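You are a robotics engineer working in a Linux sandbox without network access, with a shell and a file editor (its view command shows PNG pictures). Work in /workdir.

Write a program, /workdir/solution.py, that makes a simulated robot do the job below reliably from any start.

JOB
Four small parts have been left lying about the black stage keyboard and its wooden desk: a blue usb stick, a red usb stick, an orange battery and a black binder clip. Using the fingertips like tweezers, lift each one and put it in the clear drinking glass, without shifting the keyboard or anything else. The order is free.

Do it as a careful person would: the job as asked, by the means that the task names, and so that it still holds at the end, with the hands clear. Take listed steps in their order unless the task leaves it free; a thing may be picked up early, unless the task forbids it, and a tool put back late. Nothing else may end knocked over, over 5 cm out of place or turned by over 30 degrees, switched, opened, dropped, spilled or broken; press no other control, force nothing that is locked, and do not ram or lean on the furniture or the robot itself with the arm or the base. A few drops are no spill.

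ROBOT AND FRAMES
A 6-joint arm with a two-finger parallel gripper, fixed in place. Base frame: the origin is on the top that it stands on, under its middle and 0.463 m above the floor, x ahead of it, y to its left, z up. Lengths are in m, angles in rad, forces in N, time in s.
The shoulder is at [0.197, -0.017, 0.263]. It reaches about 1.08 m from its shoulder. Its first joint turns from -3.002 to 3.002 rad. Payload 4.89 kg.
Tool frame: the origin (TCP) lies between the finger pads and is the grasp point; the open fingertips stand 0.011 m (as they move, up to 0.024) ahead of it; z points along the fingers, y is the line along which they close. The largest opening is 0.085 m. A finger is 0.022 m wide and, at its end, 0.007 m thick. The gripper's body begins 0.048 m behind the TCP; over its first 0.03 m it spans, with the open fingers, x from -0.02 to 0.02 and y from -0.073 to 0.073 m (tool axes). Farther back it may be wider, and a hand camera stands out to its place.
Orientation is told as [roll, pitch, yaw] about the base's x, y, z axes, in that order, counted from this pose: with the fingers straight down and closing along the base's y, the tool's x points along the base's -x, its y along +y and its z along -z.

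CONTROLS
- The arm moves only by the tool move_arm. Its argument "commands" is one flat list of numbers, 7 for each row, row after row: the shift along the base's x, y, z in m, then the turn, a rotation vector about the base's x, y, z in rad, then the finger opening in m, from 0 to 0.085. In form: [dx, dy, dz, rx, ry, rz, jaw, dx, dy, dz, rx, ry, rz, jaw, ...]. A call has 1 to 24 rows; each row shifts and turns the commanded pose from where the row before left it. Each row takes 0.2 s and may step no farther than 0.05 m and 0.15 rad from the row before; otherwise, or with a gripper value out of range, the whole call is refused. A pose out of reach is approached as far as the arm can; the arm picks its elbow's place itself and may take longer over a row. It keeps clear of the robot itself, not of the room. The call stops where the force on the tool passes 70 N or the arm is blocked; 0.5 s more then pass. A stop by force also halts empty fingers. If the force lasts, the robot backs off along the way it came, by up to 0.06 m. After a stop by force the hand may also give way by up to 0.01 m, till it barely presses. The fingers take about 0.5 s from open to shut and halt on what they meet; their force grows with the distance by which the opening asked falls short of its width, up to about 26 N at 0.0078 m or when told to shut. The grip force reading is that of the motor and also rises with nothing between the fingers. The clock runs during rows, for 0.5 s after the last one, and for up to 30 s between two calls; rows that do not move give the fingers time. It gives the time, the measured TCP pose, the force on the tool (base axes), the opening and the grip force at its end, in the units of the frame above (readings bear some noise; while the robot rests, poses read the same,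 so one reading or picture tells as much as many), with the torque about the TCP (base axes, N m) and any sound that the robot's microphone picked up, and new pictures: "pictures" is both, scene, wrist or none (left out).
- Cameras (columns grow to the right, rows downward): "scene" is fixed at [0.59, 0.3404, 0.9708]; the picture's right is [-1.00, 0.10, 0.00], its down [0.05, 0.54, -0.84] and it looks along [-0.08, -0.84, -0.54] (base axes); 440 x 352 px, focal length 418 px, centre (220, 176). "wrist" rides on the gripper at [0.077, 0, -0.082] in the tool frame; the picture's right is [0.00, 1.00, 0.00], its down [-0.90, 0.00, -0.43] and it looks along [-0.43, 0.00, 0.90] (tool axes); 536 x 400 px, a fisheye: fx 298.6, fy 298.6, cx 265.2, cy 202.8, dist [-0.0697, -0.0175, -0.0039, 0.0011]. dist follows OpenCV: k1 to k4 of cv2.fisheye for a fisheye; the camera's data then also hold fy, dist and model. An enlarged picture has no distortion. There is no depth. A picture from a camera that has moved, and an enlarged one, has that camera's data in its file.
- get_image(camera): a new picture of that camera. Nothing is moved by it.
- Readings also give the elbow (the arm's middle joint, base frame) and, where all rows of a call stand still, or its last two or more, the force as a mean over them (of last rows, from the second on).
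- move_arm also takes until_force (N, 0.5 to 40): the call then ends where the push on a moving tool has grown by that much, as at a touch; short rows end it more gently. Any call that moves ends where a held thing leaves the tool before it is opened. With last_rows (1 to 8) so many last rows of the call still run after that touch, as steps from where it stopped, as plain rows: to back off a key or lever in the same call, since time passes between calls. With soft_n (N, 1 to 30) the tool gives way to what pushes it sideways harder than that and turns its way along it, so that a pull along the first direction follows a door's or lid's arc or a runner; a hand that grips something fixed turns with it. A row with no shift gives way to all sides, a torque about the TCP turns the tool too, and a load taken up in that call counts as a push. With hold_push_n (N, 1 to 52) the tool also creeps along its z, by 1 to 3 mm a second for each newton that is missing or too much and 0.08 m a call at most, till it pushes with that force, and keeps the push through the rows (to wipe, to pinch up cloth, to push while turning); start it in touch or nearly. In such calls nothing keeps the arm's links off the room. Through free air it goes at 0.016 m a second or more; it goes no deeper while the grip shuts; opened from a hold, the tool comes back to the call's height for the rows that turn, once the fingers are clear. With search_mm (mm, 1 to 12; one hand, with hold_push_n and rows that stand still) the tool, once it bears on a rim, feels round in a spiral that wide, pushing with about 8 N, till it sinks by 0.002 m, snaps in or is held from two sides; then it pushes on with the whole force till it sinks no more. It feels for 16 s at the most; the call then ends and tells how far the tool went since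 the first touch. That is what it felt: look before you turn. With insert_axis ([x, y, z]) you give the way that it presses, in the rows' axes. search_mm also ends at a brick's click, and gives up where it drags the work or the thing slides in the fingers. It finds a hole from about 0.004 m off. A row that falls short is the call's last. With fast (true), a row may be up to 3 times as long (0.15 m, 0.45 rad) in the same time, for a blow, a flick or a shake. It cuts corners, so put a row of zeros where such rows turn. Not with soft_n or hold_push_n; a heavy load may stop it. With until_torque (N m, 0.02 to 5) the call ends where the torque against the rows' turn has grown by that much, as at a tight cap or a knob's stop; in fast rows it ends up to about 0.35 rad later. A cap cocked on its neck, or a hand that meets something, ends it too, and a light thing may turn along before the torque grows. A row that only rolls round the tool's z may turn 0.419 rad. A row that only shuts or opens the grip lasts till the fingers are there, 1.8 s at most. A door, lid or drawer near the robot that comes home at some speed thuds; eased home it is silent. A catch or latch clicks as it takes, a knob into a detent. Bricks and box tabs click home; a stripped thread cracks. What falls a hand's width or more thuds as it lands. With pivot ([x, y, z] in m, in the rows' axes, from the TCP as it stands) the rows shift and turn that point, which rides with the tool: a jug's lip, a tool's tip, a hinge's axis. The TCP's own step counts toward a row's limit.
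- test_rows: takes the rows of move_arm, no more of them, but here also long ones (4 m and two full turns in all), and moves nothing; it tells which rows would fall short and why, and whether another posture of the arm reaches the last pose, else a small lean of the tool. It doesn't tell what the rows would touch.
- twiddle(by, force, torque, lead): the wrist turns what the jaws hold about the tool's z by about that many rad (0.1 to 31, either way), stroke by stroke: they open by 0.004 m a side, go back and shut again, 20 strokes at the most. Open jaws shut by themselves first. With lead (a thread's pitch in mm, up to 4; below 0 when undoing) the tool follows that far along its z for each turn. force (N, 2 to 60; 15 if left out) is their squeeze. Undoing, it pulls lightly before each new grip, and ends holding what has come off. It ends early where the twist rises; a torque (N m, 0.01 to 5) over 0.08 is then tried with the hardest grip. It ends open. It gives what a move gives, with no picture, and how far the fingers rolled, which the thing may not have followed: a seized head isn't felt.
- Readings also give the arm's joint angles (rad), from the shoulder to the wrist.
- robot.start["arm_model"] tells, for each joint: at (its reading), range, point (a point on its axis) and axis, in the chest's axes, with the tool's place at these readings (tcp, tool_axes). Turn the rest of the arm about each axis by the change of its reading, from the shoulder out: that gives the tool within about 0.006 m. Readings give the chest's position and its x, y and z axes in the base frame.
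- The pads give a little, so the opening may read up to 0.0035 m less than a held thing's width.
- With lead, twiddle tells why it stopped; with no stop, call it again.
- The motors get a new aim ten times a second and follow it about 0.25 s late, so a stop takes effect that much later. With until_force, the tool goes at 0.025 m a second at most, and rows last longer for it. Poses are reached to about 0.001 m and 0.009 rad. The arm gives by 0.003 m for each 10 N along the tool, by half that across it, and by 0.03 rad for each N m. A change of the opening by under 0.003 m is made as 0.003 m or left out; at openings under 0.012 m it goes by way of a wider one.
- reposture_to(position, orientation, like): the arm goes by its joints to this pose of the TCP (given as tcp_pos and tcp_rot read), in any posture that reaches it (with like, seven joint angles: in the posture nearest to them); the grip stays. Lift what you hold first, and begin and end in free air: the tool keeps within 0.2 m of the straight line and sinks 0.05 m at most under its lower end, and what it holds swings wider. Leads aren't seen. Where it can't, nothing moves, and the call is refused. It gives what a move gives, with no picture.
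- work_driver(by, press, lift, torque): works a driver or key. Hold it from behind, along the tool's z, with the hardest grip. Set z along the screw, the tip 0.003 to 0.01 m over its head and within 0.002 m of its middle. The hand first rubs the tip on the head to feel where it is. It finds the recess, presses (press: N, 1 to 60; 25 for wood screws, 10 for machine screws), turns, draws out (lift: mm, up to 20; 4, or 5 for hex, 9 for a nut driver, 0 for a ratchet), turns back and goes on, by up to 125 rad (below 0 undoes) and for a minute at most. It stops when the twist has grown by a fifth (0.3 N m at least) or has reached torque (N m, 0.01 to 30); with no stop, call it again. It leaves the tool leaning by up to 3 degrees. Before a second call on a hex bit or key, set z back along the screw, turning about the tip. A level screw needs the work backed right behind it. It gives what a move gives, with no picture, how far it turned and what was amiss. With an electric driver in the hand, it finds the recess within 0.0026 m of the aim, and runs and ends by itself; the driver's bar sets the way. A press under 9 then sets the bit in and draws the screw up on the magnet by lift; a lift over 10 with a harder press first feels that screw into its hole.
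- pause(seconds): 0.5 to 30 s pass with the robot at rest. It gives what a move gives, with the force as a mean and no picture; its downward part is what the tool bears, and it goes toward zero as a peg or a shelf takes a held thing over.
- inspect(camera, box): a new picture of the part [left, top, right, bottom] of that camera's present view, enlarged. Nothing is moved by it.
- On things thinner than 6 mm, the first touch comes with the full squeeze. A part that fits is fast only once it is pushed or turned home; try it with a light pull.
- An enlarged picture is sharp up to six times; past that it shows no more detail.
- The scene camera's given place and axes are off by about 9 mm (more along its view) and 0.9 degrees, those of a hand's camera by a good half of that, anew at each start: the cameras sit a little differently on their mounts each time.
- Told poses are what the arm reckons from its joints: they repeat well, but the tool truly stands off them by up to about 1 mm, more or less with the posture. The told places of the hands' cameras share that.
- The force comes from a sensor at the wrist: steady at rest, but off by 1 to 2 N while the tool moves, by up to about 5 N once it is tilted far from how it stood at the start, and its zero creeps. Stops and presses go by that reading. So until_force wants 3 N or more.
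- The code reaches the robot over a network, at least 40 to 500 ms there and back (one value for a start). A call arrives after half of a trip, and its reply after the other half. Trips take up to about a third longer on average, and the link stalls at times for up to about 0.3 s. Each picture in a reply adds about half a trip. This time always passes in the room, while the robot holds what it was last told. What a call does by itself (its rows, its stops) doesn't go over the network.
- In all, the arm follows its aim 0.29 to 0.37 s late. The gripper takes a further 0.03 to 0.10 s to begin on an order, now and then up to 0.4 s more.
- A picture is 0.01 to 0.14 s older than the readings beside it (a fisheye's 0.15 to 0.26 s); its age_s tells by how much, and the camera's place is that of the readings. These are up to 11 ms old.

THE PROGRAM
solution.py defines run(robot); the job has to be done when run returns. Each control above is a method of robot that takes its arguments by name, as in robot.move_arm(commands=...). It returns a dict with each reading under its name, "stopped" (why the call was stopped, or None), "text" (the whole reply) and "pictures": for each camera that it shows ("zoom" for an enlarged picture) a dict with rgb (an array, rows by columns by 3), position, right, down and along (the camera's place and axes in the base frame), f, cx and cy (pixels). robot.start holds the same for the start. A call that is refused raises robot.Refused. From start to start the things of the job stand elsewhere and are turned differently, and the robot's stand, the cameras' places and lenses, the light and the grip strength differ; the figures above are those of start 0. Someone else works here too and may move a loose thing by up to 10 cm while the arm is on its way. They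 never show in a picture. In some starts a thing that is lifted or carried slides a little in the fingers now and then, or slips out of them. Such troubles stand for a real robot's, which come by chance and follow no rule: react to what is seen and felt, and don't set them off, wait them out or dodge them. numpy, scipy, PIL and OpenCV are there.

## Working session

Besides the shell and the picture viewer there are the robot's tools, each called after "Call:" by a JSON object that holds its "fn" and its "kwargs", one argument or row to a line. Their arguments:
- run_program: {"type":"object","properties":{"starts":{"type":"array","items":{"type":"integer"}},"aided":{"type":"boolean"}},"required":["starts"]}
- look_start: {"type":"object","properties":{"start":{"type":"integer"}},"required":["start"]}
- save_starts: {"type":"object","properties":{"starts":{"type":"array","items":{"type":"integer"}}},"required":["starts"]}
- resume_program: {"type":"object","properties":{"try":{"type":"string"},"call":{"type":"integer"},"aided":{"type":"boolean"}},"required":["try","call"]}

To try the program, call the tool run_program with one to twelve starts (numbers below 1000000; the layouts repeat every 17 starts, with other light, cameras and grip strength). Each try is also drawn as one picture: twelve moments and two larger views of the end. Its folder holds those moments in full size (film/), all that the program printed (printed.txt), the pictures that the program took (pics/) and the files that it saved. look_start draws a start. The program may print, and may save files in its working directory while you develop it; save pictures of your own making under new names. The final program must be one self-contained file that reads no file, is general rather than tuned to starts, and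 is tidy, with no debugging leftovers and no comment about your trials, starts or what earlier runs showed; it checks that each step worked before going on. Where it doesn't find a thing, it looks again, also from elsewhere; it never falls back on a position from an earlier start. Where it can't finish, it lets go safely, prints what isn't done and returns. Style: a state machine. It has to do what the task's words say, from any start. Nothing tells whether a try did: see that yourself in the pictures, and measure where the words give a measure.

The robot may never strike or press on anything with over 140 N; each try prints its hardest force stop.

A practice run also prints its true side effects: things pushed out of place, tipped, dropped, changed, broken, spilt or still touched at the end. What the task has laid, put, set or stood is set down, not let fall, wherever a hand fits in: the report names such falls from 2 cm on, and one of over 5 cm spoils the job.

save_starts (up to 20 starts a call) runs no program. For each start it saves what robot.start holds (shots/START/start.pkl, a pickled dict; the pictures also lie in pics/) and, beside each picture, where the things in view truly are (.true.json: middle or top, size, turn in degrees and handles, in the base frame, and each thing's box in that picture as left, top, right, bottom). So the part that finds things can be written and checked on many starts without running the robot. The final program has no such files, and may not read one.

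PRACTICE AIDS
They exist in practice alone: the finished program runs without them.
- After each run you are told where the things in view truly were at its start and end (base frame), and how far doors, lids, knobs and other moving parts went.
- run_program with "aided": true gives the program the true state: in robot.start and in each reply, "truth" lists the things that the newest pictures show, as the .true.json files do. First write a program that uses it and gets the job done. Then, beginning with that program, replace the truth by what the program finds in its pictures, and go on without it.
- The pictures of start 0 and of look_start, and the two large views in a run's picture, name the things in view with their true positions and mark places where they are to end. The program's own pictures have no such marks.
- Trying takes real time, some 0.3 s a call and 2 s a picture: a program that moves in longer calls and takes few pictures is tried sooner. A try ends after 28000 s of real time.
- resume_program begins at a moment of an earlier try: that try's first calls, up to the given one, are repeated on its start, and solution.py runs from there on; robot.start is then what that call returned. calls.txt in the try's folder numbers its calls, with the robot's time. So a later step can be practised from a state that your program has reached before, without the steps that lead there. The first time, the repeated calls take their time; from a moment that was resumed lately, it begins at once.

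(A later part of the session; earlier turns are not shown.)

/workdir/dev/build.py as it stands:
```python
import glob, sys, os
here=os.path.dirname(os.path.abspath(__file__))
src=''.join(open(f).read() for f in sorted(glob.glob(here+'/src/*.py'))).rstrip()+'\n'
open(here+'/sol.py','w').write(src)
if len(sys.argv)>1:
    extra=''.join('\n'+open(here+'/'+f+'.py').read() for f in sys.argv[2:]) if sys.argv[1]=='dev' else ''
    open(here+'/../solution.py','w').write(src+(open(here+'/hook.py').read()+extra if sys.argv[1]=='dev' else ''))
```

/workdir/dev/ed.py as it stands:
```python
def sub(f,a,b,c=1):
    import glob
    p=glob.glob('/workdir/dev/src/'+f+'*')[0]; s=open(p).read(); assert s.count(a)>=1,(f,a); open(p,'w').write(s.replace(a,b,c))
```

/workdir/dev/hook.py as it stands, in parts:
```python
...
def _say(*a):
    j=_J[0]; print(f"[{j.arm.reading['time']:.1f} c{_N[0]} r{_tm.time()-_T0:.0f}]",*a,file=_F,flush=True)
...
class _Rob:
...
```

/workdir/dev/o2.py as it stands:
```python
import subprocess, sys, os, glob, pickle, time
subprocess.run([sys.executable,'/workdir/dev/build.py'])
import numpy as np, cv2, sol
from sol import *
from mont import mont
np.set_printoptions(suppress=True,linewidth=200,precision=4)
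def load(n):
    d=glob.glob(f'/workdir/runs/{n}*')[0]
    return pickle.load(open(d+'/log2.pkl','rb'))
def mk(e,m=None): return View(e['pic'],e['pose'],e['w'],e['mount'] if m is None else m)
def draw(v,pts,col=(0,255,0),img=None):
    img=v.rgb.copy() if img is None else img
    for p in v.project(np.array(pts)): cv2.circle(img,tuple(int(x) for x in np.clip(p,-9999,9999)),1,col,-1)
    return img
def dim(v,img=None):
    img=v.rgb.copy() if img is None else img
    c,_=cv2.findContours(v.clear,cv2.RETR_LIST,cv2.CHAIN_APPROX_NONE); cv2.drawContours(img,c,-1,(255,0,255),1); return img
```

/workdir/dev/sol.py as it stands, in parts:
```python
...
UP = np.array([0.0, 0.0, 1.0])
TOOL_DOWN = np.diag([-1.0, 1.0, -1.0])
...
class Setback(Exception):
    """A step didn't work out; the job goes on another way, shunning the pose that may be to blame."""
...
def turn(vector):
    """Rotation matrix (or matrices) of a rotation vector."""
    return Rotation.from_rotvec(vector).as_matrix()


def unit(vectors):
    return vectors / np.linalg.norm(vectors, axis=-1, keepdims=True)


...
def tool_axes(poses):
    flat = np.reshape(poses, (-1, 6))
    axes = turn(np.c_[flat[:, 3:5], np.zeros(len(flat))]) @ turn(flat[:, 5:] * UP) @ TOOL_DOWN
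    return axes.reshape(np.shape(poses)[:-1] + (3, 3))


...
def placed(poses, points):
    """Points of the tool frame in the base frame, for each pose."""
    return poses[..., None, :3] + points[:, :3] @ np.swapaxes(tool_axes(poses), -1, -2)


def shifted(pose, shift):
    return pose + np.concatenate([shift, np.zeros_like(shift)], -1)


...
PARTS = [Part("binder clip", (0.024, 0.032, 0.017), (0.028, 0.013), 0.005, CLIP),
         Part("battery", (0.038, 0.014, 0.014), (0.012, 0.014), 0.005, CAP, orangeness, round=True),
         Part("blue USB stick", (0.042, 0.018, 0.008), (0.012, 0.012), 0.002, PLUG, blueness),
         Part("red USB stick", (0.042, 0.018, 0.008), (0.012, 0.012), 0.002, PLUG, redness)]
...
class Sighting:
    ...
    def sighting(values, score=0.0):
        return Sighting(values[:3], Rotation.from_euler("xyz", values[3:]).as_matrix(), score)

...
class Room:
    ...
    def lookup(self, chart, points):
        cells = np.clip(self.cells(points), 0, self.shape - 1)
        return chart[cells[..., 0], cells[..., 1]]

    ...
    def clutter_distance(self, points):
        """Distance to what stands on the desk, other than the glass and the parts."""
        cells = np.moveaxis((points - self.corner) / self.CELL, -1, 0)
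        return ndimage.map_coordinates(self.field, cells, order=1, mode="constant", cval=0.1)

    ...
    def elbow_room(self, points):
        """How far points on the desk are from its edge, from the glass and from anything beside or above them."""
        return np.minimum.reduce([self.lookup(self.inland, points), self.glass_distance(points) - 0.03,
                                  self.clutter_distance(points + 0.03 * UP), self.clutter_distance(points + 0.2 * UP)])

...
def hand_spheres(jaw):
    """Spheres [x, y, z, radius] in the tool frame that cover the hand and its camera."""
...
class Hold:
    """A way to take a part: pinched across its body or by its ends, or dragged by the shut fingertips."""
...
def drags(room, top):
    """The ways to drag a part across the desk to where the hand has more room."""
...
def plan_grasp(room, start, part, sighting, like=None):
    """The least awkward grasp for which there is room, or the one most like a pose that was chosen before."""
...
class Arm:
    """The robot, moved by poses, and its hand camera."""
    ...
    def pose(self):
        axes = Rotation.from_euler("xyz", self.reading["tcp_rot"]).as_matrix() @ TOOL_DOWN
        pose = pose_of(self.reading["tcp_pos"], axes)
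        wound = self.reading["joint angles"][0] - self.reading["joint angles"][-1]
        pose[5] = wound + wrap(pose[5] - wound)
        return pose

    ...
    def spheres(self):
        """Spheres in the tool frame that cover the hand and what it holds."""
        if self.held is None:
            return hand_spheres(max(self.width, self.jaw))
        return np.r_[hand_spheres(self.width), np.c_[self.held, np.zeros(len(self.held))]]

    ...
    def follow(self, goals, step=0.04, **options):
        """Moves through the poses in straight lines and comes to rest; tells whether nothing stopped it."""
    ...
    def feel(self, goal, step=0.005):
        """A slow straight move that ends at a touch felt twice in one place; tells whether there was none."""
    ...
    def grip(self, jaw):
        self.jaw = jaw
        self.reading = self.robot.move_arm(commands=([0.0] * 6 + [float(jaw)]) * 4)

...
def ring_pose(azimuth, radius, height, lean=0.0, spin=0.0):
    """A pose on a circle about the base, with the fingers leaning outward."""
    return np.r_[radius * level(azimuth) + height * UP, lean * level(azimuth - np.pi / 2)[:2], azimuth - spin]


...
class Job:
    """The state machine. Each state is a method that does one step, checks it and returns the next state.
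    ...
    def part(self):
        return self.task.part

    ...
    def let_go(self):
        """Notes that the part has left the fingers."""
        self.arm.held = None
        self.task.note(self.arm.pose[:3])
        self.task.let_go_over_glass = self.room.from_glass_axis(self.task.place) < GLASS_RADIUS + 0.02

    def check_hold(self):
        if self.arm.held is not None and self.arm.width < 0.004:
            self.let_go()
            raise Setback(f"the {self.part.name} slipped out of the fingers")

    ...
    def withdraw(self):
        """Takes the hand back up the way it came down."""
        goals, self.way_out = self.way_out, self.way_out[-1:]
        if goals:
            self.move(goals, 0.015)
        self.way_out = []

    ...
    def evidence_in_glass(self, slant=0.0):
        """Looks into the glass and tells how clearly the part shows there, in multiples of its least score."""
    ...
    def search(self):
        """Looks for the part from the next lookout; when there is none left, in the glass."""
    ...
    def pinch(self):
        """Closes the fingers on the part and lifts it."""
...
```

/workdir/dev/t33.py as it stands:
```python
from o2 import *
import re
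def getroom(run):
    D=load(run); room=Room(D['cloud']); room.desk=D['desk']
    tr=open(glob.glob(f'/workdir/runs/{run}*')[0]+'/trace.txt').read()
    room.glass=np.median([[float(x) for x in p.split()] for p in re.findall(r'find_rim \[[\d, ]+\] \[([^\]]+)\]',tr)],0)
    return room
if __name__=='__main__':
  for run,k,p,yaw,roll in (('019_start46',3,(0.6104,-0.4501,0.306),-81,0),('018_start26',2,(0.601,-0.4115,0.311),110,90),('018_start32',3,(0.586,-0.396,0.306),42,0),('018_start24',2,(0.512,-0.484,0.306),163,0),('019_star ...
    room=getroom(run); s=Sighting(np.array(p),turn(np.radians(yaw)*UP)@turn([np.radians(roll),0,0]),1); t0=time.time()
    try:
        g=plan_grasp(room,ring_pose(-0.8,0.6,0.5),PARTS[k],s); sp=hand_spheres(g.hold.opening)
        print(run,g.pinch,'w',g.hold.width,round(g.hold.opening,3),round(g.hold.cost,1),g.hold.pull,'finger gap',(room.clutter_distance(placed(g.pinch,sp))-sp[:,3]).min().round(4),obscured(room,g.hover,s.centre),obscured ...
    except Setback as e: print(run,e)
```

View /workdir/pics/a.png

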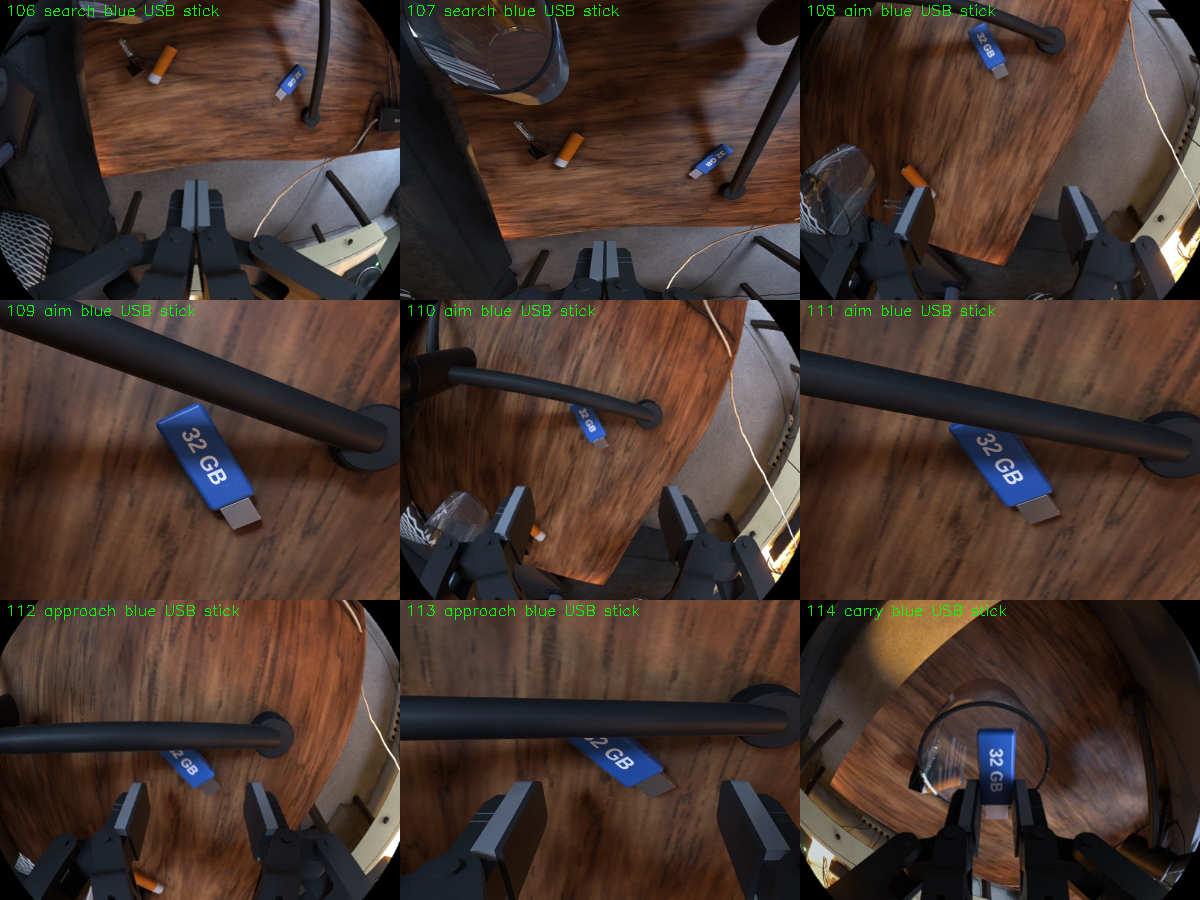

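```bash
cd /workdir/dev; cp -r src src_027; cat > t47.py <<'E'
from t33 import *
cases=(('027_start101',2,(0.5293,-0.6433,0.3054),-179,0),('019_start46',3,(0.6104,-0.4501,0.306),-81,0),('018_start26',2,(0.601,-0.4115,0.311),110,90),('018_start32',3,(0.586,-0.396,0.306),42,0),('018_start24',2,(0.512,-0.484,0.306),163,0),('019_start41',2,(0.545,-0.625,0.306),40,0))
for run,k,p,yaw,roll in cases:
    room=getroom(run); s=Sighting(np.array(p),turn(np.radians(yaw)*UP)@turn([np.radians(roll),0,0]),1); t0=time.time()
    try:
        g=plan_grasp(room,ring_pose(-0.8,0.6,0.5),PARTS[k],s); sp=hand_spheres(g.hold.opening)
        sh=np.linspace(0,1,15)[:,None]
        lifted=g.hold.corners+((g.hover-g.pinch)*sh)[:,None,:3]
        print(run,g.pinch,'w',g.hold.width,round(g.hold.opening,3),round(g.hold.cost,1),g.hold.pull,'finger gap',(room.clutter_distance(placed(g.pinch,sp))-sp[:,3]).min().round(4),round(time.time()-t0,1))
        print('     ',(1000*room.clutter_distance(lifted).min(1)).round(0))
    except Setback as e: print(run,e)
E
python t47.py
```

```text
027_start101 [ 0.5189 -0.6435  0.3265  0.     -0.     -3.7741] w 0.018 0.053 1.6 None finger gap 0.0002 1.0
      [-17. -17. -15.  -9.  -2.   4.   9.  15.  21.  27.  33.  40.  47.  54.  60.]
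019_start46 [ 0.5973 -0.4591  0.3343  0.6047 -0.7775 -2.3562] w 0.0 0.0 2.2 [-0.099 -0.099  0.   ] finger gap 0.002 2.5
      [  9.  16.  25.  34.  45.  55.  64.  74.  83.  92.  99. 100. 100. 100. 100.]
018_start26 [ 0.5899 -0.4103  0.3344 -0.1191 -0.4891 -1.2217] w 0.008 0.022 0.0 None finger gap 0.0073 0.2
      [12. 16. 20. 25. 30. 36. 42. 48. 50. 52. 54. 56. 58. 54. 52.]
018_start32 no room for the hand at the red USB stick
018_start24 [ 0.5089 -0.4892  0.3366  0.2715 -0.074  -3.927 ] w 0.0 0.0 2.1 [-0.0383 -0.0924  0.    ] finger gap 0.0143 2.2
      [100. 100. 100. 100. 100. 100. 100. 100. 100. 100. 100. 100.  96.  92.  89.]
019_start41 [ 0.5441 -0.6257  0.3288  0.1795 -0.2139  0.6981] w 0.018 0.032 0.0 None finger gap 0.0048 0.1
      [40. 42. 43. 44. 45. 45. 45. 45. 46. 46. 47. 49. 53. 57. 61.]
```

```bash
cd /workdir/dev; python - <<'E'
import glob,re
for d in sorted(glob.glob('/workdir/runs/02[1-7]*')+glob.glob('/workdir/runs/019*')):
    try: L=open(d+'/trace.txt').read().split('\n')
    except: continue
    st=None; sc=None
    for l in L:
        m=re.search(r'== (\w+) (\w+)',l)
        if m:
            if m[1]=='tick_off' and st=='review' or st=='confirm' and (m[1]!='tick_off' or sc/(0.33 if m[2]=='binder' else .08)<1.7): print(d[-12:],st,m[1],m[2],round(sc/(0.33 if m[2]=='binder' else .08),2))
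            st=m[1]
        if ' spot ' in l: sc=float(re.search(r'\] ([-\d.]+)\)',l)[1])
E
```

```text
/019_start38 confirm tick_off binder 1.67
/019_start38 confirm review red 0.88
/021_start54 confirm tick_off battery 1.62
/021_start56 confirm tick_off blue 1.5
/021_start57 confirm tick_off binder 1.61
/022_start36 review tick_off binder 1.36
/022_start37 review tick_off binder 1.85
/023_start67 confirm tick_off battery 1.62
/024_start71 confirm tick_off binder 1.7
/025_start75 confirm tick_off red 1.62
/025_start78 confirm tick_off binder 1.33
/026_start81 review tick_off red 2.0
/026_start88 confirm tick_off blue 1.62
027_start101 review tick_off binder 1.24
027_start102 review tick_off binder 1.94
027_start102 confirm tick_off battery 1.62
027_start102 review tick_off red 4.38
027_start104 review tick_off binder 2.18
027_start104 review tick_off blue 1.25
027_start105 review tick_off binder 1.88
027_start105 review tick_off battery 3.38
027_start105 review tick_off red 5.0
027_start106 confirm tick_off binder 1.52
027_start106 review tick_off red 3.75
027_start107 review tick_off red 3.25
```

```bash
cd /workdir/dev; python - <<'E'
from ed import sub
sub('d','''            crowding = (spheres[low, 3] + 0.002 - room.clutter_distance(fingers)).max((0, 2))
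''','''            crowding = np.maximum((spheres[low, 3] + 0.002 - room.clutter_distance(fingers)).max((0, 2)),
                                  -room.clutter_distance(lifted).min((0, 2)))
''')
sub('e','''        """Closes the fingers on the part and lifts it."""''','''        """Closes the fingers on the part and lifts it; one that catches on something is laid back."""''')
sub('e','''        self.task.leads = []
        arm.held = (grasp.hold.corners - arm.pose[:3]) @ tool_axes(arm.pose)
        arm.held[:, 1] -= (arm.held[:, 1].min() + arm.held[:, 1].max()) / 2
        self.way_out = [shifted(arm.pose, 0.008 * UP), grasp.hover]
        self.withdraw()
        return''','''        self.task.leads, pinched = [], arm.pose
        arm.held = (grasp.hold.corners - pinched[:3]) @ tool_axes(pinched)
        arm.held[:, 1] -= (arm.held[:, 1].min() + arm.held[:, 1].max()) / 2
        lifted = arm.feel(shifted(pinched, 0.008 * UP)) and arm.feel(grasp.hover)
        self.check_hold()
        if not lifted:
            arm.feel(pinched)
            arm.grip(grasp.hold.opening)
            self.let_go()
            raise Setback(f"the {part.name} caught on something", grasp.pinch)
        self.way_out = []
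        return''')
sub('e','''        """Looks into the glass for a missing part; unless it shows there, a new round of the search begins."""
        task, room = self.task, self.room
        evidence = self.evidence_in_glass(self.GLASS_SLANTS[max(task.rounds - 1, 0)])
        if evidence > (self.LIKELY if task.rounds else self.CERTAIN):
            return self.tick_off
        if task.rounds == len(self.SLANTS):
            task.outcome = "UNSURE, let go over the glass but not seen since" if task.let_go_over_glass else "NOT FOUND"
''','''        """Looks into the glass for a missing part; unless it shows there clearly, a new round of the search begins."""
        task, room = self.task, self.room
        if self.evidence_in_glass(self.GLASS_SLANTS[max(task.rounds - 1, 0)]) > self.CERTAIN:
            return self.tick_off
        if task.rounds == len(self.SLANTS):
            task.outcome = "UNSURE, let go over the glass but not seen in it" if task.let_go_over_glass else "NOT FOUND"
''')
E
python t47.py; awk 'length>120' src/*.py
```

```text
027_start101 [ 0.5272 -0.6412  0.3351 -0.0864 -0.0864 -2.3562] w 0.0 0.0 2.0 [-0.0283  0.0283  0.    ] finger gap -0.0035 2.7
      [ 0.  3.  5.  9. 13. 19. 24. 30. 36. 43. 50. 57. 64. 71. 79.]
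019_start46 [ 0.5973 -0.4591  0.3343  0.6047 -0.7775 -2.3562] w 0.0 0.0 2.2 [-0.099 -0.099  0.   ] finger gap 0.002 2.9
      [  9.  16.  25.  34.  45.  55.  64.  74.  83.  92.  99. 100. 100. 100. 100.]
018_start26 [ 0.5899 -0.4103  0.3344 -0.1191 -0.4891 -1.2217] w 0.008 0.022 0.0 None finger gap 0.0073 0.3
      [12. 16. 20. 25. 30. 36. 42. 48. 50. 52. 54. 56. 58. 54. 52.]
018_start32 no room for the hand at the red USB stick
018_start24 [ 0.5089 -0.4892  0.3366  0.2715 -0.074  -3.927 ] w 0.0 0.0 2.1 [-0.0383 -0.0924  0.    ] finger gap 0.0143 2.1
      [100. 100. 100. 100. 100. 100. 100. 100. 100. 100. 100. 100.  96.  92.  89.]
019_start41 [ 0.5441 -0.6257  0.3288  0.1795 -0.2139  0.6981] w 0.018 0.032 0.0 None finger gap 0.0048 0.1
      [40. 42. 43. 44. 45. 45. 45. 45. 46. 46. 47. 49. 53. 57. 61.]
```

```bash
cd /workdir/dev; python - <<'E'
from ed import sub
sub('d','''        ways += drags(room, foot + height * UP)
''','''        tops = foot + height * UP + np.outer((0.0, -0.3, 0.3), part.body[0] * length_axis)
        ways += drags(room, tops[room.elbow_room(tops).argmax()])
''')
E
python t47.py; cat > resume.py <<'E'

# ---- dev: begin from a resumed moment
_ri=_Rob.__init__
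def _ri2(s,r):
    r.start=r.move_arm(commands=[0.0]*6+[0.085],pictures='scene'); _ri(s,r)
_Rob.__init__=_ri2
PARTS[:]=[PARTS[2],PARTS[3]]
E
python build.py dev resume; sed -n 222,232p ../runs/027_start101*/calls.txt | cut -c1-150
```

```text
027_start101 [ 0.5147 -0.6437  0.3361  0.0617 -0.1358 -2.3562] w 0.0 0.0 2.0 [-0.037   0.0153  0.    ] finger gap 0.002 1.5
      [ 9.  9. 13. 16. 20. 26. 32. 39. 45. 52. 59. 66. 72. 79. 86.]
019_start46 [ 0.5992 -0.4715  0.3343  0.6047 -0.7775 -2.3562] w 0.0 0.0 2.0 [-0.0707 -0.0707  0.    ] finger gap -0.0002 2.7
      [  6.  15.  26.  35.  44.  53.  62.  71.  80.  87.  90.  95. 100. 100. 100.]
018_start26 [ 0.5899 -0.4103  0.3344 -0.1191 -0.4891 -1.2217] w 0.008 0.022 0.0 None finger gap 0.0073 0.2
      [12. 16. 20. 25. 30. 36. 42. 48. 50. 52. 54. 56. 58. 54. 52.]
018_start32 no room for the hand at the red USB stick
018_start24 [ 0.5225 -0.4877  0.3356  0.     -0.1396  0.    ] w 0.0 0.0 2.0 [0.037  0.0153 0.    ] finger gap 0.0209 1.8
      [ 97.  98.  99. 100. 100. 100. 100. 100. 100. 100. 100.  98.  95.  91.  88.]
019_start41 [ 0.5441 -0.6257  0.3288  0.1795 -0.2139  0.6981] w 0.018 0.032 0.0 None finger gap 0.0048 0.1
      [40. 42. 43. 44. 45. 45. 45. 45. 46. 46. 47. 49. 53. 57. 61.]
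222 377.9 s move_arm
223 379.5 s move_arm
224 381.8 s move_arm
225 381.8 s get_image
226 384.5 s move_arm
227 384.6 s get_image
228 385.0 s inspect
229 386.8 s move_arm
230 387.1 s get_image
231 387.5 s inspect
232 392.2 s move_arm
```

```bash
cd /workdir/dev; python - <<'E'
from ed import sub
sub('d','''        tops = foot + height * UP + np.outer((0.0, -0.3, 0.3), part.body[0] * length_axis)
        ways += drags(room, tops[room.elbow_room(tops).argmax()])
''','''        for shift in np.array([0.0, -0.3, 0.3]) * part.body[0]:
            ways += drags(room, foot + shift * length_axis + height * UP, 2.0 + 20 * abs(shift))
''')
sub('d','def drags(room, top):','def drags(room, top, least_cost):')
sub('d','cost = 2.0 + 30 * (gain.max()','cost = least_cost + 30 * (gain.max()')
E
python t47.py; python build.py dev resume
```

```text
027_start101 [ 0.5147 -0.6437  0.3361  0.0617 -0.1358 -2.3562] w 0.0 0.0 2.3 [-0.037   0.0153  0.    ] finger gap 0.002 3.6
      [ 9.  9. 13. 16. 20. 26. 32. 39. 45. 52. 59. 66. 72. 79. 86.]
019_start46 [ 0.5994 -0.4466  0.3355  0.5924 -0.5924  0.7854] w 0.0 0.0 2.5 [-0.099 -0.099  0.   ] finger gap 0.0067 4.5
      [15. 19. 22. 27. 33. 40. 48. 55. 62. 71. 78. 85. 92. 96. 93.]
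018_start26 [ 0.5899 -0.4103  0.3344 -0.1191 -0.4891 -1.2217] w 0.008 0.022 0.0 None finger gap 0.0073 0.2
      [12. 16. 20. 25. 30. 36. 42. 48. 50. 52. 54. 56. 58. 54. 52.]
018_start32 no room for the hand at the red USB stick
018_start24 [ 0.5089 -0.4892  0.3366  0.2715 -0.074  -3.927 ] w 0.0 0.0 2.1 [-0.0383 -0.0924  0.    ] finger gap 0.0143 3.7
      [100. 100. 100. 100. 100. 100. 100. 100. 100. 100. 100. 100.  96.  92.  89.]
019_start41 [ 0.5441 -0.6257  0.3288  0.1795 -0.2139  0.6981] w 0.018 0.032 0.0 None finger gap 0.0048 0.1
      [40. 42. 43. 44. 45. 45. 45. 45. 46. 46. 47. 49. 53. 57. 61.]
```

Call:
{"fn": "resume_program", "kwargs": {
  "try": "027_start101",
  "call": 225,
  "aided": true
}}

```text
start 101: the program ran to its end; ended at 656 s after 154 calls; force stops 0; side effects: none; picture: runs/028_start101/film.png
truly, at the start (base frame, m): usb stick middle [0.673, -0.275, 0.419], turned 135.0 degrees; drinking glass middle [0.491, -0.429, 0.345], turned -28.0 degrees; usb stick middle [0.79, -0.194, 0.401], turned 131.0 degrees; rechargeable battery middle [0.438, -0.651, 0.309], turned 135.0 degrees; binder clip middle [0.35, -0.506, 0.31], turned -6.0 degrees; white master button middle [0.592, -0.473, 0.552], slid to -0.0 (shut 0.0, open 0.002); highest c key middle [0.727, -0.194, 0.384], turned to -0.0 degrees (shut 0.0, open 2.0)
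truly, at the end (base frame, m): usb stick middle [0.488, -0.425, 0.314], turned 112.0 degrees; drinking glass middle [0.491, -0.428, 0.345], turned -28.0 degrees; usb stick middle [0.5, -0.424, 0.322], turned 120.0 degrees; rechargeable battery middle [0.438, -0.511, 0.309], turned -172.0 degrees; binder clip middle [0.424, -0.473, 0.318], turned 68.0 degrees; white master button middle [0.592, -0.473, 0.552], slid to -0.0 (shut 0.0, open 0.002); channel seven treble knob middle [0.617, -0.496, 0.559], turned to 135.0 degrees (shut 0.0, open 270.0); channel seven bass knob middle [0.638, -0.477, 0.552], turned to 195.0 degrees (shut 0.0, open 270.0); keyboard power switch middle [0.605, -0.293, 0.424], turned to 11.0 degrees (shut -11.0, open 11.0); channel seven pan knob middle [0.658, -0.458, 0.544], turned to 135.0 degrees (shut 0.0, open 270.0); channel six treble knob middle [0.636, -0.516, 0.559], turned to 165.0 degrees (shut 0.0, open 270.0); channel seven fader middle [0.676, -0.442, 0.536], slid to 0.06 (shut 0.0, open 0.06); channel six bass knob middle [0.656, -0.497, 0.552], turned to 225.0 degrees (shut 0.0, open 270.0); channel six pan knob middle [0.677, -0.478, 0.544], turned to 135.0 degrees (shut 0.0, open 270.0); channel five treble knob middle [0.654, -0.536, 0.559], turned to 195.0 degrees (shut 0.0, open 270.0); channel six fader middle [0.694, -0.462, 0.536], slid to 0.06 (shut 0.0, open 0.06)
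truly, parts that move: white master button slides from 0 (shut) to 2 (open) mm: -0 at the start, -0 to -0 on the way, -0 at the end; highest c key turns from 0 (shut) to 2 (open) degrees: -0 at the start, -0 to -0 on the way, -0 at the end; very high a sharp key turns from 0 (shut) to 3 (open) degrees: -0 at the start, -0 to -0 on the way, -0 at the end; channel seven fader slides from 0 (shut) to 60 (open) mm: 60 at the start, 60 to 60 on the way, 60 at the end; channel seven pan knob turns from 0 (shut) to 270 (open) degrees: 135 at the start, 135 to 135 on the way, 135 at the end; very high b key turns from 0 (shut) to 2 (open) degrees: -0 at the start, -0 to -0 on the way, -0 at the end; very high g sharp key turns from 0 (shut) to 3 (open) degrees: -0 at the start, -0 to -0 on the way, -0 at the end; channel seven bass knob turns from 0 (shut) to 270 (open) degrees: 195 at the start, 195 to 195 on the way, 195 at the end
approach: the blue USB stick has been moved
blue USB stick: in the glass
red USB stick: in the glass
```

```bash
cd /workdir/dev; python story.py 028; grep -n "== \|feel\|plan_grasp\|measure\|still\|truth" ../runs/028*/trace.txt | sed -n 1,48p | cut -c1-200; grep -n "approach" ../runs/028*/trace.txt | head -3
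```

```text
028_start101 
   BLU: P(0.52,-0.64,0.34 l0.1 w00/00) DRAG P(0.52,-0.64,0.34 l0.1 w00/00) <has been moved c74> s1 s1 P(0.52,-0.64,0.33 l0.0 w00/00) DRAG P(0.50,-0.63,0.33 l0.1) OK 
   RED: P(0.79,-0.20,0.42 l0.0) OK
1:[383.3 c0 r303] == survey  [ 0.4616 -0.4618  0.6044 -0.002  -0.0023 -2.29  ] w 0.0853
11:[437.7 c38 r395] == gauge  [ 0.5609 -0.2922  0.6575 -0.2451  0.0003  0.1854] w 0.0853
14:[474.4 c42 r425]    feel True err mm [ 0.9  0.3 -0.7 -2.  -0.  -0. ] z 0.3318 F [-0.1, -0.2, 0.1]
17:[478.1 c44 r429]    feel False err mm [-0.1  0.3  7.3 -2.  -0.  -0. ] z 0.3258 F [-0.7, -0.4, 0.7]
18:[480.6 c45 r431] == choose  [ 0.4606 -0.5821  0.4288  0.005   0.003  -0.    ] w 0.0183
19:[480.6 c45 r431] == aim blue USB stick [ 0.4606 -0.5821  0.4288  0.005   0.003  -0.    ] w 0.0183
20:[480.6 c45 r431]    plan_grasp  pinch [ 0.5272 -0.6405  0.3355  0.     -0.1396 -3.1416] aside [-0.0693  0.      0.    ] w 0.018 open 0.032 cost 0.0 pull None 0.1s
25:[489.2 c52 r443]    measure [22, 24] ([ 0.5293 -0.6436  0.3055] [   0.   -0. -179.] 0.97) 0.4s
26:[489.2 c52 r443]    plan_grasp  pinch [ 0.5151 -0.6438  0.3357 -0.     -0.1396 -3.1416] aside [-0.0693  0.      0.    ] w 0.000 open 0.000 cost 2.3 pull [-0.037   0.0153  0.    ] 0.4s
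27:[492.1 c53 r445]    truth [('usb stick', [0.529, -0.643, 0.306], 91.0, 90), ('drinking ', [0.491, -0.428, 0.345], -28.0, 0)]
28:[492.1 c53 r445] == approach blue USB stick [ 0.4998 -0.6436  0.4384  0.0019 -0.141  -3.1419] w 0.0
29:[496.3 c54 r449]    feel True err mm [ 0.7 -0.1 -0.6  1.9 -1.4 -0.3] z 0.3631 F [-1.1, -0.4, 0.0]
30:[496.3 c56 r451]    still_there  True 0.0s
31:[498.8 c57 r453]    feel True err mm [-0.3 -0.1  0.7 -1.8  6.6  1.5] z 0.3404 F [-1.4, 0.4, -0.1]
32:[498.8 c57 r453] == drag blue USB stick [ 0.5143 -0.6439  0.3404 -0.0018 -0.133  -3.1401] w 0.0
35:[502.2 c59 r457]    feel False err mm [-0.4 -0.4  2.8  1.9 -1.4 -0.3] z 0.3345 F [-1.2, -0.3, 0.6]
37:[508.3 c63 r467] == choose blue USB stick [ 0.4628 -0.6274  0.4382 -0.0061 -0.134  -3.1424] w 0.0
38:[508.3 c63 r467] == aim blue USB stick [ 0.4628 -0.6274  0.4382 -0.0061 -0.134  -3.1424] w 0.0
39:[508.3 c63 r468]    plan_grasp  pinch [ 0.5153 -0.6435  0.3357  0.     -0.1396  0.    ] aside [0.0446 0.04   0.0063] w 0.000 open 0.000 cost 2.3 pull [-0.037   0.0153  0.    ] 1.7s
44:[518.8 c70 r480]    measure [30, 32] ([ 0.5303 -0.6417  0.3055] [   0.     0.  -178.8] 0.92) 0.4s
45:[518.8 c70 r481]    plan_grasp  pinch [ 0.5161 -0.642   0.3357  0.     -0.1396  0.    ] aside [0.0446 0.04   0.0063] w 0.000 open 0.000 cost 2.3 pull [-0.037   0.0153  0.    ] 0.4s
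46:[521.6 c71 r483]    truth [('usb stick', [0.529, -0.642, 0.306], 91.0, 90), ('drinking ', [0.491, -0.428, 0.345], -28.0, 0), ('usb stick', [0.79, -0.194, 0.401], 131.0, 90)]
47:[521.6 c71 r483] == approach blue USB stick [ 0.5024 -0.6427  0.4386 -0.001  -0.136  -0.007 ] w 0.0
48:[525.9 c72 r488]    feel True err mm [-0.3 -0.5 -0.9  5.3 -3.4  2.4] z 0.3628 F [-0.3, -0.2, 0.6]
49:[525.9 c74 r490]    still_there  False 0.0s
51:[525.9 c74 r490] == recover blue USB stick [ 0.5119 -0.6425  0.3628  0.0053 -0.143   0.0024] w 0.0
55:[531.2 c77 r496] == choose blue USB stick [ 0.5399 -0.4213  0.6044 -0.0064 -0.0058  0.12  ] w 0.0
56:[531.2 c77 r496] == search blue USB stick [ 0.5399 -0.4213  0.6044 -0.0064 -0.0058  0.12  ] w 0.0
57:[531.2 c77 r496]    truth [('usb stick', [0.529, -0.642, 0.306], 91.0, 90), ('drinking ', [0.491, -0.428, 0.345], -28.0, 0), ('usb stick', [0.79, -0.194, 0.401], 131.0, 90)]
58:[531.2 c77 r496] == review blue USB stick [ 0.5399 -0.4213  0.6044 -0.0064 -0.0058  0.12  ] w 0.0
62:[535.0 c80 r502] == search blue USB stick [ 0.4957 -0.3497  0.4357 -0.2506  0.0018  1.4933] w 0.0
67:[538.3 c83 r508] == aim blue USB stick [ 0.5242 -0.5979  0.4893  0.002   0.0002  1.661 ] w 0.0
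68:[538.3 c83 r509]    plan_grasp  pinch [ 0.5162 -0.6425  0.3344  0.     -0.      1.5708] aside [0.   0.07 0.  ] w 0.000 open 0.000 cost 2.3 pull [-0.037   0.0153  0.    ] 1.6s
73:[544.2 c89 r518]    measure [41, 43] ([ 0.529  -0.642   0.3069] [  -0.    -0.  -179.2] 0.95) 0.4s
74:[544.2 c89 r518]    plan_grasp  pinch [ 0.5164 -0.6422  0.3344  0.     -0.      1.5708] aside [0.   0.07 0.  ] w 0.000 open 0.000 cost 2.3 pull [-0.037   0.0153  0.    ] 0.5s
75:[547.1 c90 r520]    truth [('usb stick', [0.529, -0.642, 0.306], 91.0, 90), ('drinking ', [0.491, -0.428, 0.345], -28.0, 0), ('usb stick', [0.79, -0.194, 0.401], 131.0, 90)]
76:[547.1 c90 r520] == approach blue USB stick [ 0.5167 -0.6424  0.4381  0.002  -0.002   1.569 ] w 0.0
77:[551.4 c91 r523]    feel True err mm [ -0.1  -0.4  -0.2 -11.    2.   -1.8] z 0.3622 F [-0.9, -0.2, 0.5]
78:[551.4 c93 r525]    still_there  True 0.0s
79:[553.8 c94 r527]    feel True err mm [-0.2  0.2 -0.   2.  -2.   7.2] z 0.3384 F [-0.7, -0.1, 0.4]
80:[553.8 c94 r527] == drag blue USB stick [ 0.5162 -0.642   0.3384  0.002  -0.002   1.578 ] w 0.0
83:[557.4 c96 r531]    feel False err mm [ 0.1  0.3  2.7  2.  -2.  -1.8] z 0.3331 F [-0.8, 0.0, 1.0]
85:[563.5 c100 r542] == choose blue USB stick [ 0.479  -0.6261  0.4376  0.002  -0.002   1.569 ] w 0.0
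86:[563.5 c100 r542] == aim blue USB stick [ 0.479  -0.6261  0.4376  0.002  -0.002   1.569 ] w 0.0
87:[563.5 c100 r542]    plan_grasp  pinch [ 0.4996 -0.6284  0.3278  0.      0.1396 -3.1416] aside [-0.0693  0.      0.0097] w 0.018 open 0.032 cost 0.0 pull None 0.1s
92:[576.0 c108 r558]    measure [49, 51] ([ 0.4964 -0.6305  0.3055] [  -0.   -0. -179.] 1.00) 0.4s
93:[576.0 c108 r558]    plan_grasp  pinch [ 0.4959 -0.6305  0.3278 -0.0024  0.1396 -3.1246] aside [-0.0693 -0.0012  0.0097] w 0.018 open 0.032 cost 0.0 pull None 0.1s
94:[578.4 c109 r560]    truth [('usb stick', [0.497, -0.629, 0.306], 91.0, 90), ('drinking ', [0.491, -0.428, 0.345], -28.0, 0)]
28:[492.1 c53 r445] == approach blue USB stick [ 0.4998 -0.6436  0.4384  0.0019 -0.141  -3.1419] w 0.0
47:[521.6 c71 r483] == approach blue USB stick [ 0.5024 -0.6427  0.4386 -0.001  -0.136  -0.007 ] w 0.0
76:[547.1 c90 r520] == approach blue USB stick [ 0.5167 -0.6424  0.4381  0.002  -0.002   1.569 ] w 0.0
```

```bash
cd /workdir/dev; cat forcedrag.py; sed -n 33,36p ../runs/028*/trace.txt | cut -c1-250; python - <<'E'
from ed import sub
sub('e','''        start = shifted(arm.pose, -0.001 * UP)
        arm.follow([start, shifted(start, grasp.hold.pull)], 0.004, until_force=15.0)
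''','''        start = arm.pose
        arm.follow([start] * 5 + [shifted(start, grasp.hold.pull)], 0.004, hold_push_n=5.0, until_force=15.0)
''')
E
cat > alwaysdrag.py <<'E'

# ---- dev: drag every desk part a few times
_pg=plan_grasp; _nd={}
_holds=holds
def holds(part,*a):
    return _holds(part,*a) if _nd.get(part,0)>=3 or part.round or _J[0].room.lookup(_J[0].room.heights,a[1])>_J[0].room.desk+0.03 else []
def drags(room,top,c):
    r=np.random.default_rng(_nd.get(_J[0].part,0)+7); lean=[0,0.14,0.5][_nd.get(_J[0].part,0)%3]
    pull=0.04*unit(np.r_[np.array([0.43,-0.58])-top[:2],0])@turn(r.normal()*0.5*UP)
    for yaw in np.arange(8)*np.pi/4: yield Hold(top,turn(yaw*UP)@TOOL_DOWN,0.0,0.0,top[None],c,pull=pull)
_pp=pinch_poses
def pinch_poses(hold,cl,h):
    p,c=_pp(hold,cl,h)
    if hold.pull is not None: c=c+10*np.abs(np.linalg.norm(p[:,3:5],axis=1)-[0.14,0.0,0.7][_nd.get(_J[0].part,0)%3])
    return p,c
_dr=Job.drag
def _dr2(s):
    _nd[s.part]=_nd.get(s.part,0)+1; a=s.sighting.centre; r=_dr(s)
    _say('   DRAGGED',s.grasp.hold.pull,s.grasp.pinch[3:],[l.centre-a for l in s.task.leads[:1]]); return r
_dr2.__name__='drag'
Job.drag=_dr2
_fo=Arm.follow
def _fo2(s,goals,step=0.04,**o):
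    r=_fo(s,goals,step,**o)
    if 'hold_push_n' in o: _say('   PUSH',r,(1000*(s.pose-goals[-1])).round(1),s.reading['ft_force'],s.reading['stopped'])
    return r
Arm.follow=_fo2
E
sed -i 's/^PARTS.*/PARTS[:]=[PARTS[2]]/' resume.py; python build.py dev resume alwaysdrag
```

```text
# ---- dev: prefer a drag once per part, to try it out
_dragged=set(); _drags=drags
def drags(room, top):
    j=_J[0]
    if j.part in _dragged or not j.part.name.endswith('stick'):
        yield from _drags(room, top); return
    got=list(_drags(room, top))
    if not got:
        pulls=level(np.arange(16)*np.pi/8)*0.06
        track=top+pulls*np.linspace(0.25,1,8)[:,None,None]
        k=room.elbow_room(track).min(0).argmax()
        got=[Hold(top,turn(yaw*UP)@TOOL_DOWN,0.0,0.0,top[None],2.0,pull=pulls[k]) for yaw in np.arange(8)*np.pi/4]
    for h in got:
        h.cost-=6; yield h
_dr=Job.drag
@_ft.wraps(_dr)
def _dr2(s):
    _dragged.add(s.part); _say('   before',s.sighting.centre,s.grasp.hold.pull); r=_dr(s); _say('   after',s.task.place,[_fmt(x) for x in s.task.leads]); return r
Job.drag=_dr2
_DROPS=dict(bin=0,bat=0,blu=1,red=1)
[498.8 c58 r455]    !! stopped in row 8: the force on the tool changed by as much as was asked; the commanded pose now lies on the row's line, as far along as the tool got
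[501.0 c59 r457]    !! stopped in row 3: the force on the tool changed by as much as was asked; the commanded pose now lies on the row's line, as far along as the tool got
[502.2 c59 r457]    feel False err mm [-0.4 -0.4  2.8  1.9 -1.4 -0.3] z 0.3345 F [-1.2, -0.3, 0.6]
[508.3 c63 r467]    spot [28] ([ 0.5295 -0.6435  0.3044] [0. 0. 0.] 0.37) ([ 0.5115 -0.7075  0.3124] [ 0.  0. 72.] 0.03) ([ 0.5695 -0.6315  0.3404] [ 0.  0. 96.] 0.02) 0.1s
```

Call:
{"fn": "resume_program", "kwargs": {
  "try": "027_start101",
  "call": 225,
  "aided": true
}}

```text
start 101: the program ran to its end; ended at 719 s after 265 calls; force stops 0; side effects: none; picture: runs/029_start101/film.png
truly, at the start (base frame, m): usb stick middle [0.673, -0.275, 0.419], turned 135.0 degrees; drinking glass middle [0.491, -0.429, 0.345], turned -28.0 degrees; usb stick middle [0.79, -0.194, 0.401], turned 131.0 degrees; rechargeable battery middle [0.438, -0.651, 0.309], turned 135.0 degrees; binder clip middle [0.35, -0.506, 0.31], turned -6.0 degrees; white master button middle [0.592, -0.473, 0.552], slid to -0.0 (shut 0.0, open 0.002); highest c key middle [0.727, -0.194, 0.384], turned to -0.0 degrees (shut 0.0, open 2.0)
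truly, at the end (base frame, m): usb stick middle [0.52, -0.624, 0.311], turned -45.0 degrees; drinking glass middle [0.491, -0.428, 0.345], turned -28.0 degrees; usb stick middle [0.79, -0.194, 0.401], turned 131.0 degrees; rechargeable battery middle [0.438, -0.511, 0.309], turned -172.0 degrees; binder clip middle [0.424, -0.473, 0.318], turned 68.0 degrees; channel seven treble knob middle [0.617, -0.496, 0.559], turned to 135.0 degrees (shut 0.0, open 270.0); channel seven bass knob middle [0.638, -0.477, 0.552], turned to 195.0 degrees (shut 0.0, open 270.0); keyboard power switch middle [0.605, -0.293, 0.424], turned to 11.0 degrees (shut -11.0, open 11.0); channel seven pan knob middle [0.658, -0.458, 0.544], turned to 135.0 degrees (shut 0.0, open 270.0); channel six treble knob middle [0.636, -0.516, 0.559], turned to 165.0 degrees (shut 0.0, open 270.0); channel seven fader middle [0.676, -0.442, 0.536], slid to 0.06 (shut 0.0, open 0.06); channel six bass knob middle [0.656, -0.497, 0.552], turned to 225.0 degrees (shut 0.0, open 270.0); channel six pan knob middle [0.677, -0.478, 0.544], turned to 135.0 degrees (shut 0.0, open 270.0); channel five treble knob middle [0.654, -0.536, 0.559], turned to 195.0 degrees (shut 0.0, open 270.0); channel six fader middle [0.694, -0.462, 0.536], slid to 0.06 (shut 0.0, open 0.06); channel five bass knob middle [0.675, -0.517, 0.552], turned to 135.0 degrees (shut 0.0, open 270.0)
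truly, parts that move: white master button slides from 0 (shut) to 2 (open) mm: -0 at the start, -0 to -0 on the way, -0 at the end; highest c key turns from 0 (shut) to 2 (open) degrees: -0 at the start, -0 to -0 on the way, -0 at the end; channel seven treble knob turns from 0 (shut) to 270 (open) degrees: 135 at the start, 135 to 135 on the way, 135 at the end; channel seven bass knob turns from 0 (shut) to 270 (open) degrees: 195 at the start, 195 to 195 on the way, 195 at the end; channel six treble knob turns from 0 (shut) to 270 (open) degrees: 165 at the start, 165 to 165 on the way, 165 at the end; channel six bass knob turns from 0 (shut) to 270 (open) degrees: 225 at the start, 225 to 225 on the way, 225 at the end; channel seven pan knob turns from 0 (shut) to 270 (open) degrees: 135 at the start, 135 to 135 on the way, 135 at the end; channel five treble knob turns from 0 (shut) to 270 (open) degrees: 195 at the start, 195 to 195 on the way, 195 at the end
aim: no room for the hand at the blue USB stick
aim: no room for the hand at the blue USB stick
aim: no room for the hand at the blue USB stick
aim: no room for the hand at the blue USB stick
aim: no room for the hand at the blue USB stick
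aim: no room for the hand at the blue USB stick
aim: no room for the hand at the blue USB stick
aim: no room for the hand at the blue USB stick
aim: no room for the hand at the blue USB stick
aim: no room for the hand at the blue USB stick
aim: no room for the hand at the blue USB stick
aim: no room for the hand at the blue USB stick
aim: no room for the hand at the blue USB stick
aim: no room for the hand at the blue USB stick
aim: no room for the hand at the blue USB stick
blue USB stick: NOT DONE
```

```bash
cd /workdir/dev; grep -n "feel\|plan_grasp\|measure\|still\|truth\|PUSH\|DRAGGED\|!!" ../runs/029*/trace.txt | sed -n 5,30p | cut -c1-220
```

```text
25:[481.3 c47 r180]    truth [('usb stick', [0.529, -0.643, 0.306], 91.0, 90), ('drinking ', [0.491, -0.428, 0.345], -28.0, 0)]
36:[488.4 c53 r193]    plan_grasp  pinch [ 0.5148 -0.6433  0.3357 -0.     -0.1396 -3.1416] aside [-0.0693  0.      0.    ] w 0.000 open 0.000 cost 2.3 pull [-0.0322  0.0237  0.    ] 0.1s
41:[500.0 c60 r209]    measure [27, 29] ([ 0.5293 -0.6435  0.3055] [   0.   -0. -179.] 0.97) 0.4s
42:[500.0 c60 r209]    plan_grasp  pinch [ 0.5152 -0.6437  0.3357 -0.     -0.1396 -3.1416] aside [-0.0693  0.      0.    ] w 0.000 open 0.000 cost 2.3 pull [-0.0322  0.0237  0.    ] 0.1s
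43:[502.6 c61 r211]    truth [('usb stick', [0.529, -0.643, 0.306], 91.0, 90), ('drinking ', [0.491, -0.428, 0.345], -28.0, 0)]
45:[506.9 c62 r218]    feel True err mm [ 0.7 -0.2 -0.1 -0.2  3.6  5.5] z 0.3636 F [-1.2, 0.0, 0.3]
46:[506.9 c64 r220]    still_there  True 0.0s
47:[509.5 c65 r224]    feel True err mm [-0.7 -0.2 -0.   3.2 -3.4 -5.3] z 0.3397 F [-0.8, 0.1, 0.0]
49:[509.5 c66 r229]    !! stopped in row 10: the force on the tool changed by as much as was asked; the commanded pose now lies on the row's line, as far along as the tool got
50:[512.0 c67 r231]    !! stopped in row 4: the force on the tool changed by as much as was asked; the commanded pose now lies on the row's line, as far along as the tool got
51:[513.3 c67 r231]    feel False err mm [-0.2 -0.2  2.8  0.5  3.6  3.6] z 0.3345 F [-1.1, -0.6, 0.2]
52:[517.6 c68 r240]    PUSH True [ 1.4  0.7 -7.8 -2.  -0.  -0.1] [-1.1, 1.1, 5.2] None
54:[521.5 c72 r248]    DRAGGED [-0.0322  0.0237  0.    ] [-0.     -0.1396 -3.1416] [array([-0.0108,  0.0184, -0.0009])]
57:[521.5 c72 r248]    plan_grasp  pinch [ 0.5185 -0.6251  0.3344  0.     -0.     -3.927 ] aside [-0.0495  0.0495  0.    ] w 0.000 open 0.000 cost 2.0 pull [-0.0369 -0.0155  0.    ] 0.1s
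62:[526.6 c78 r259]    measure [35, 37] ([ 0.5199 -0.6245  0.3105] [ -90.    -0.  -142.3] 1.00) 0.4s
69:[530.2 c80 r264]    truth [('usb stick', [0.52, -0.624, 0.311], -45.0, 90), ('drinking ', [0.491, -0.428, 0.345], -28.0, 0), ('usb stick', [0.79, -0.194, 0.401], 131.0, 90)]
79:[535.6 c86 r276]    plan_grasp  pinch [ 0.5189 -0.6253  0.3344  0.     -0.     -3.927 ] aside [-0.0495  0.0495  0.    ] w 0.000 open 0.000 cost 2.0 pull [-0.0369 -0.0155  0.    ] 0.1s
84:[540.5 c92 r287]    measure [44, 46] ([ 0.5199 -0.6247  0.3105] [ -90.    -0.  -142.4] 1.00) 0.4s
91:[544.2 c94 r291]    truth [('usb stick', [0.52, -0.624, 0.311], -45.0, 90), ('drinking ', [0.491, -0.428, 0.345], -28.0, 0), ('usb stick', [0.79, -0.194, 0.401], 131.0, 90)]
101:[549.6 c100 r301]    plan_grasp  pinch [ 0.5209 -0.6273  0.3344  0.     -0.     -3.927 ] aside [-0.0495  0.0495  0.    ] w 0.000 open 0.000 cost 2.0 pull [-0.037  -0.0152  0.    ] 0.1s
106:[554.4 c106 r311]    measure [53, 55] ([ 0.5199 -0.6247  0.3105] [ -90.    -0.  -142.4] 1.00) 0.4s
113:[558.0 c108 r315]    truth [('usb stick', [0.52, -0.624, 0.311], -45.0, 90), ('drinking ', [0.491, -0.428, 0.345], -28.0, 0), ('usb stick', [0.79, -0.194, 0.401], 131.0, 90)]
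123:[563.5 c114 r328]    plan_grasp  pinch [ 0.5189 -0.6233  0.3344  0.     -0.     -3.927 ] aside [-0.0495  0.0495  0.    ] w 0.000 open 0.000 cost 2.0 pull [-0.0366 -0.0162  0.    ] 0.1s
128:[568.3 c120 r339]    measure [62, 64] ([ 0.5198 -0.6247  0.3105] [ -90.    -0.  -142.3] 1.00) 0.4s
135:[572.0 c122 r345]    truth [('usb stick', [0.52, -0.624, 0.311], -45.0, 90), ('drinking ', [0.491, -0.428, 0.345], -28.0, 0), ('usb stick', [0.79, -0.194, 0.401], 131.0, 90)]
145:[577.4 c128 r355]    plan_grasp  pinch [ 0.5189 -0.6253  0.3344  0.     -0.     -3.927 ] aside [-0.0495  0.0495  0.    ] w 0.000 open 0.000 cost 2.0 pull [-0.0369 -0.0155  0.    ] 0.1s
```

```bash
cd /workdir/dev; python - <<'E'
from ed import sub
sub('e','''        start = arm.pose
        arm.follow([start] * 5 + [shifted(start, grasp.hold.pull)], 0.004, hold_push_n=5.0, until_force=15.0)
''','''        start = shifted(arm.pose, -0.001 * UP)
        arm.follow([start, shifted(start, grasp.hold.pull)], 0.004, until_force=15.0)
''')
sub('d','''    touching = np.c_[-0.008 * np.clip(pitch / 0.6, -1, 1), np.zeros(len(pitch)), np.full(len(pitch), tips[0, 2])]
    positions = hold.middle - np.einsum("nij,nj->ni", axes, touching)
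    lowest = (positions - hold.middle) @ normal + (normal @ axes @ tips.T).min(1)
''','''    rises = normal @ axes @ tips.T
    if hold.pull is None:
        touching = np.c_[-0.008 * np.clip(pitch / 0.6, -1, 1), np.zeros(len(pitch)), np.full(len(pitch), tips[0, 2])]
    else:
        first = rises < rises.min(1, keepdims=True) + 1e-5
        touching = first @ tips / first.sum(1, keepdims=True)
    positions = hold.middle - np.einsum("nij,nj->ni", axes, touching)
    lowest = (positions - hold.middle) @ normal + rises.min(1)
''')
E
python t47.py | grep -v '^   '
sed -i "s/if 'hold_push_n' in o/if o.get('until_force')==15/; s/>=3 or part.round/>=4 or abs(a[4]-part.body[1])>1e-4 or part.round/; s/\[0.14,0.0,0.7\]\[_nd.get(_J\[0\].part,0)%3\]/[0.14,0.14,0.0,0.7][_nd.get(_J[0].part,0)%4]/; s/0.04\*unit/0.03*unit/" alwaysdrag.py; cat alwaysdrag.py | sed -n 4,16p; python build.py dev resume alwaysdrag
```

```text
027_start101 [ 0.511  -0.6435  0.3348  0.      0.0524  1.5708] w 0.0 0.0 2.3 [-0.037   0.0153  0.    ] finger gap 0.0024 4.5
019_start46 [ 0.6009 -0.4452  0.3355  0.5924 -0.5924  0.7854] w 0.0 0.0 2.5 [-0.099 -0.099  0.   ] finger gap 0.0066 6.0
018_start26 [ 0.5899 -0.4103  0.3344 -0.1191 -0.4891 -1.2217] w 0.008 0.022 0.0 None finger gap 0.0073 0.3
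018_start32 no room for the hand at the red USB stick
018_start24 [ 0.5294 -0.493   0.3356 -0.0987 -0.0987 -0.7854] w 0.0 0.0 2.4 [-0.0383 -0.0924  0.    ] finger gap 0.0138 4.4
019_start41 [ 0.5441 -0.6257  0.3288  0.1795 -0.2139  0.6981] w 0.018 0.032 0.0 None finger gap 0.0048 0.1
_holds=holds
def holds(part,*a):
    return _holds(part,*a) if _nd.get(part,0)>=4 or abs(a[4]-part.body[1])>1e-4 or part.round or _J[0].room.lookup(_J[0].room.heights,a[1])>_J[0].room.desk+0.03 else []
def drags(room,top,c):
    r=np.random.default_rng(_nd.get(_J[0].part,0)+7); lean=[0,0.14,0.5][_nd.get(_J[0].part,0)%3]
    pull=0.03*unit(np.r_[np.array([0.43,-0.58])-top[:2],0])@turn(r.normal()*0.5*UP)
    for yaw in np.arange(8)*np.pi/4: yield Hold(top,turn(yaw*UP)@TOOL_DOWN,0.0,0.0,top[None],c,pull=pull)
_pp=pinch_poses
def pinch_poses(hold,cl,h):
    p,c=_pp(hold,cl,h)
    if hold.pull is not None: c=c+10*np.abs(np.linalg.norm(p[:,3:5],axis=1)-[0.14,0.14,0.0,0.7][_nd.get(_J[0].part,0)%4])
    return p,c
_dr=Job.drag
```

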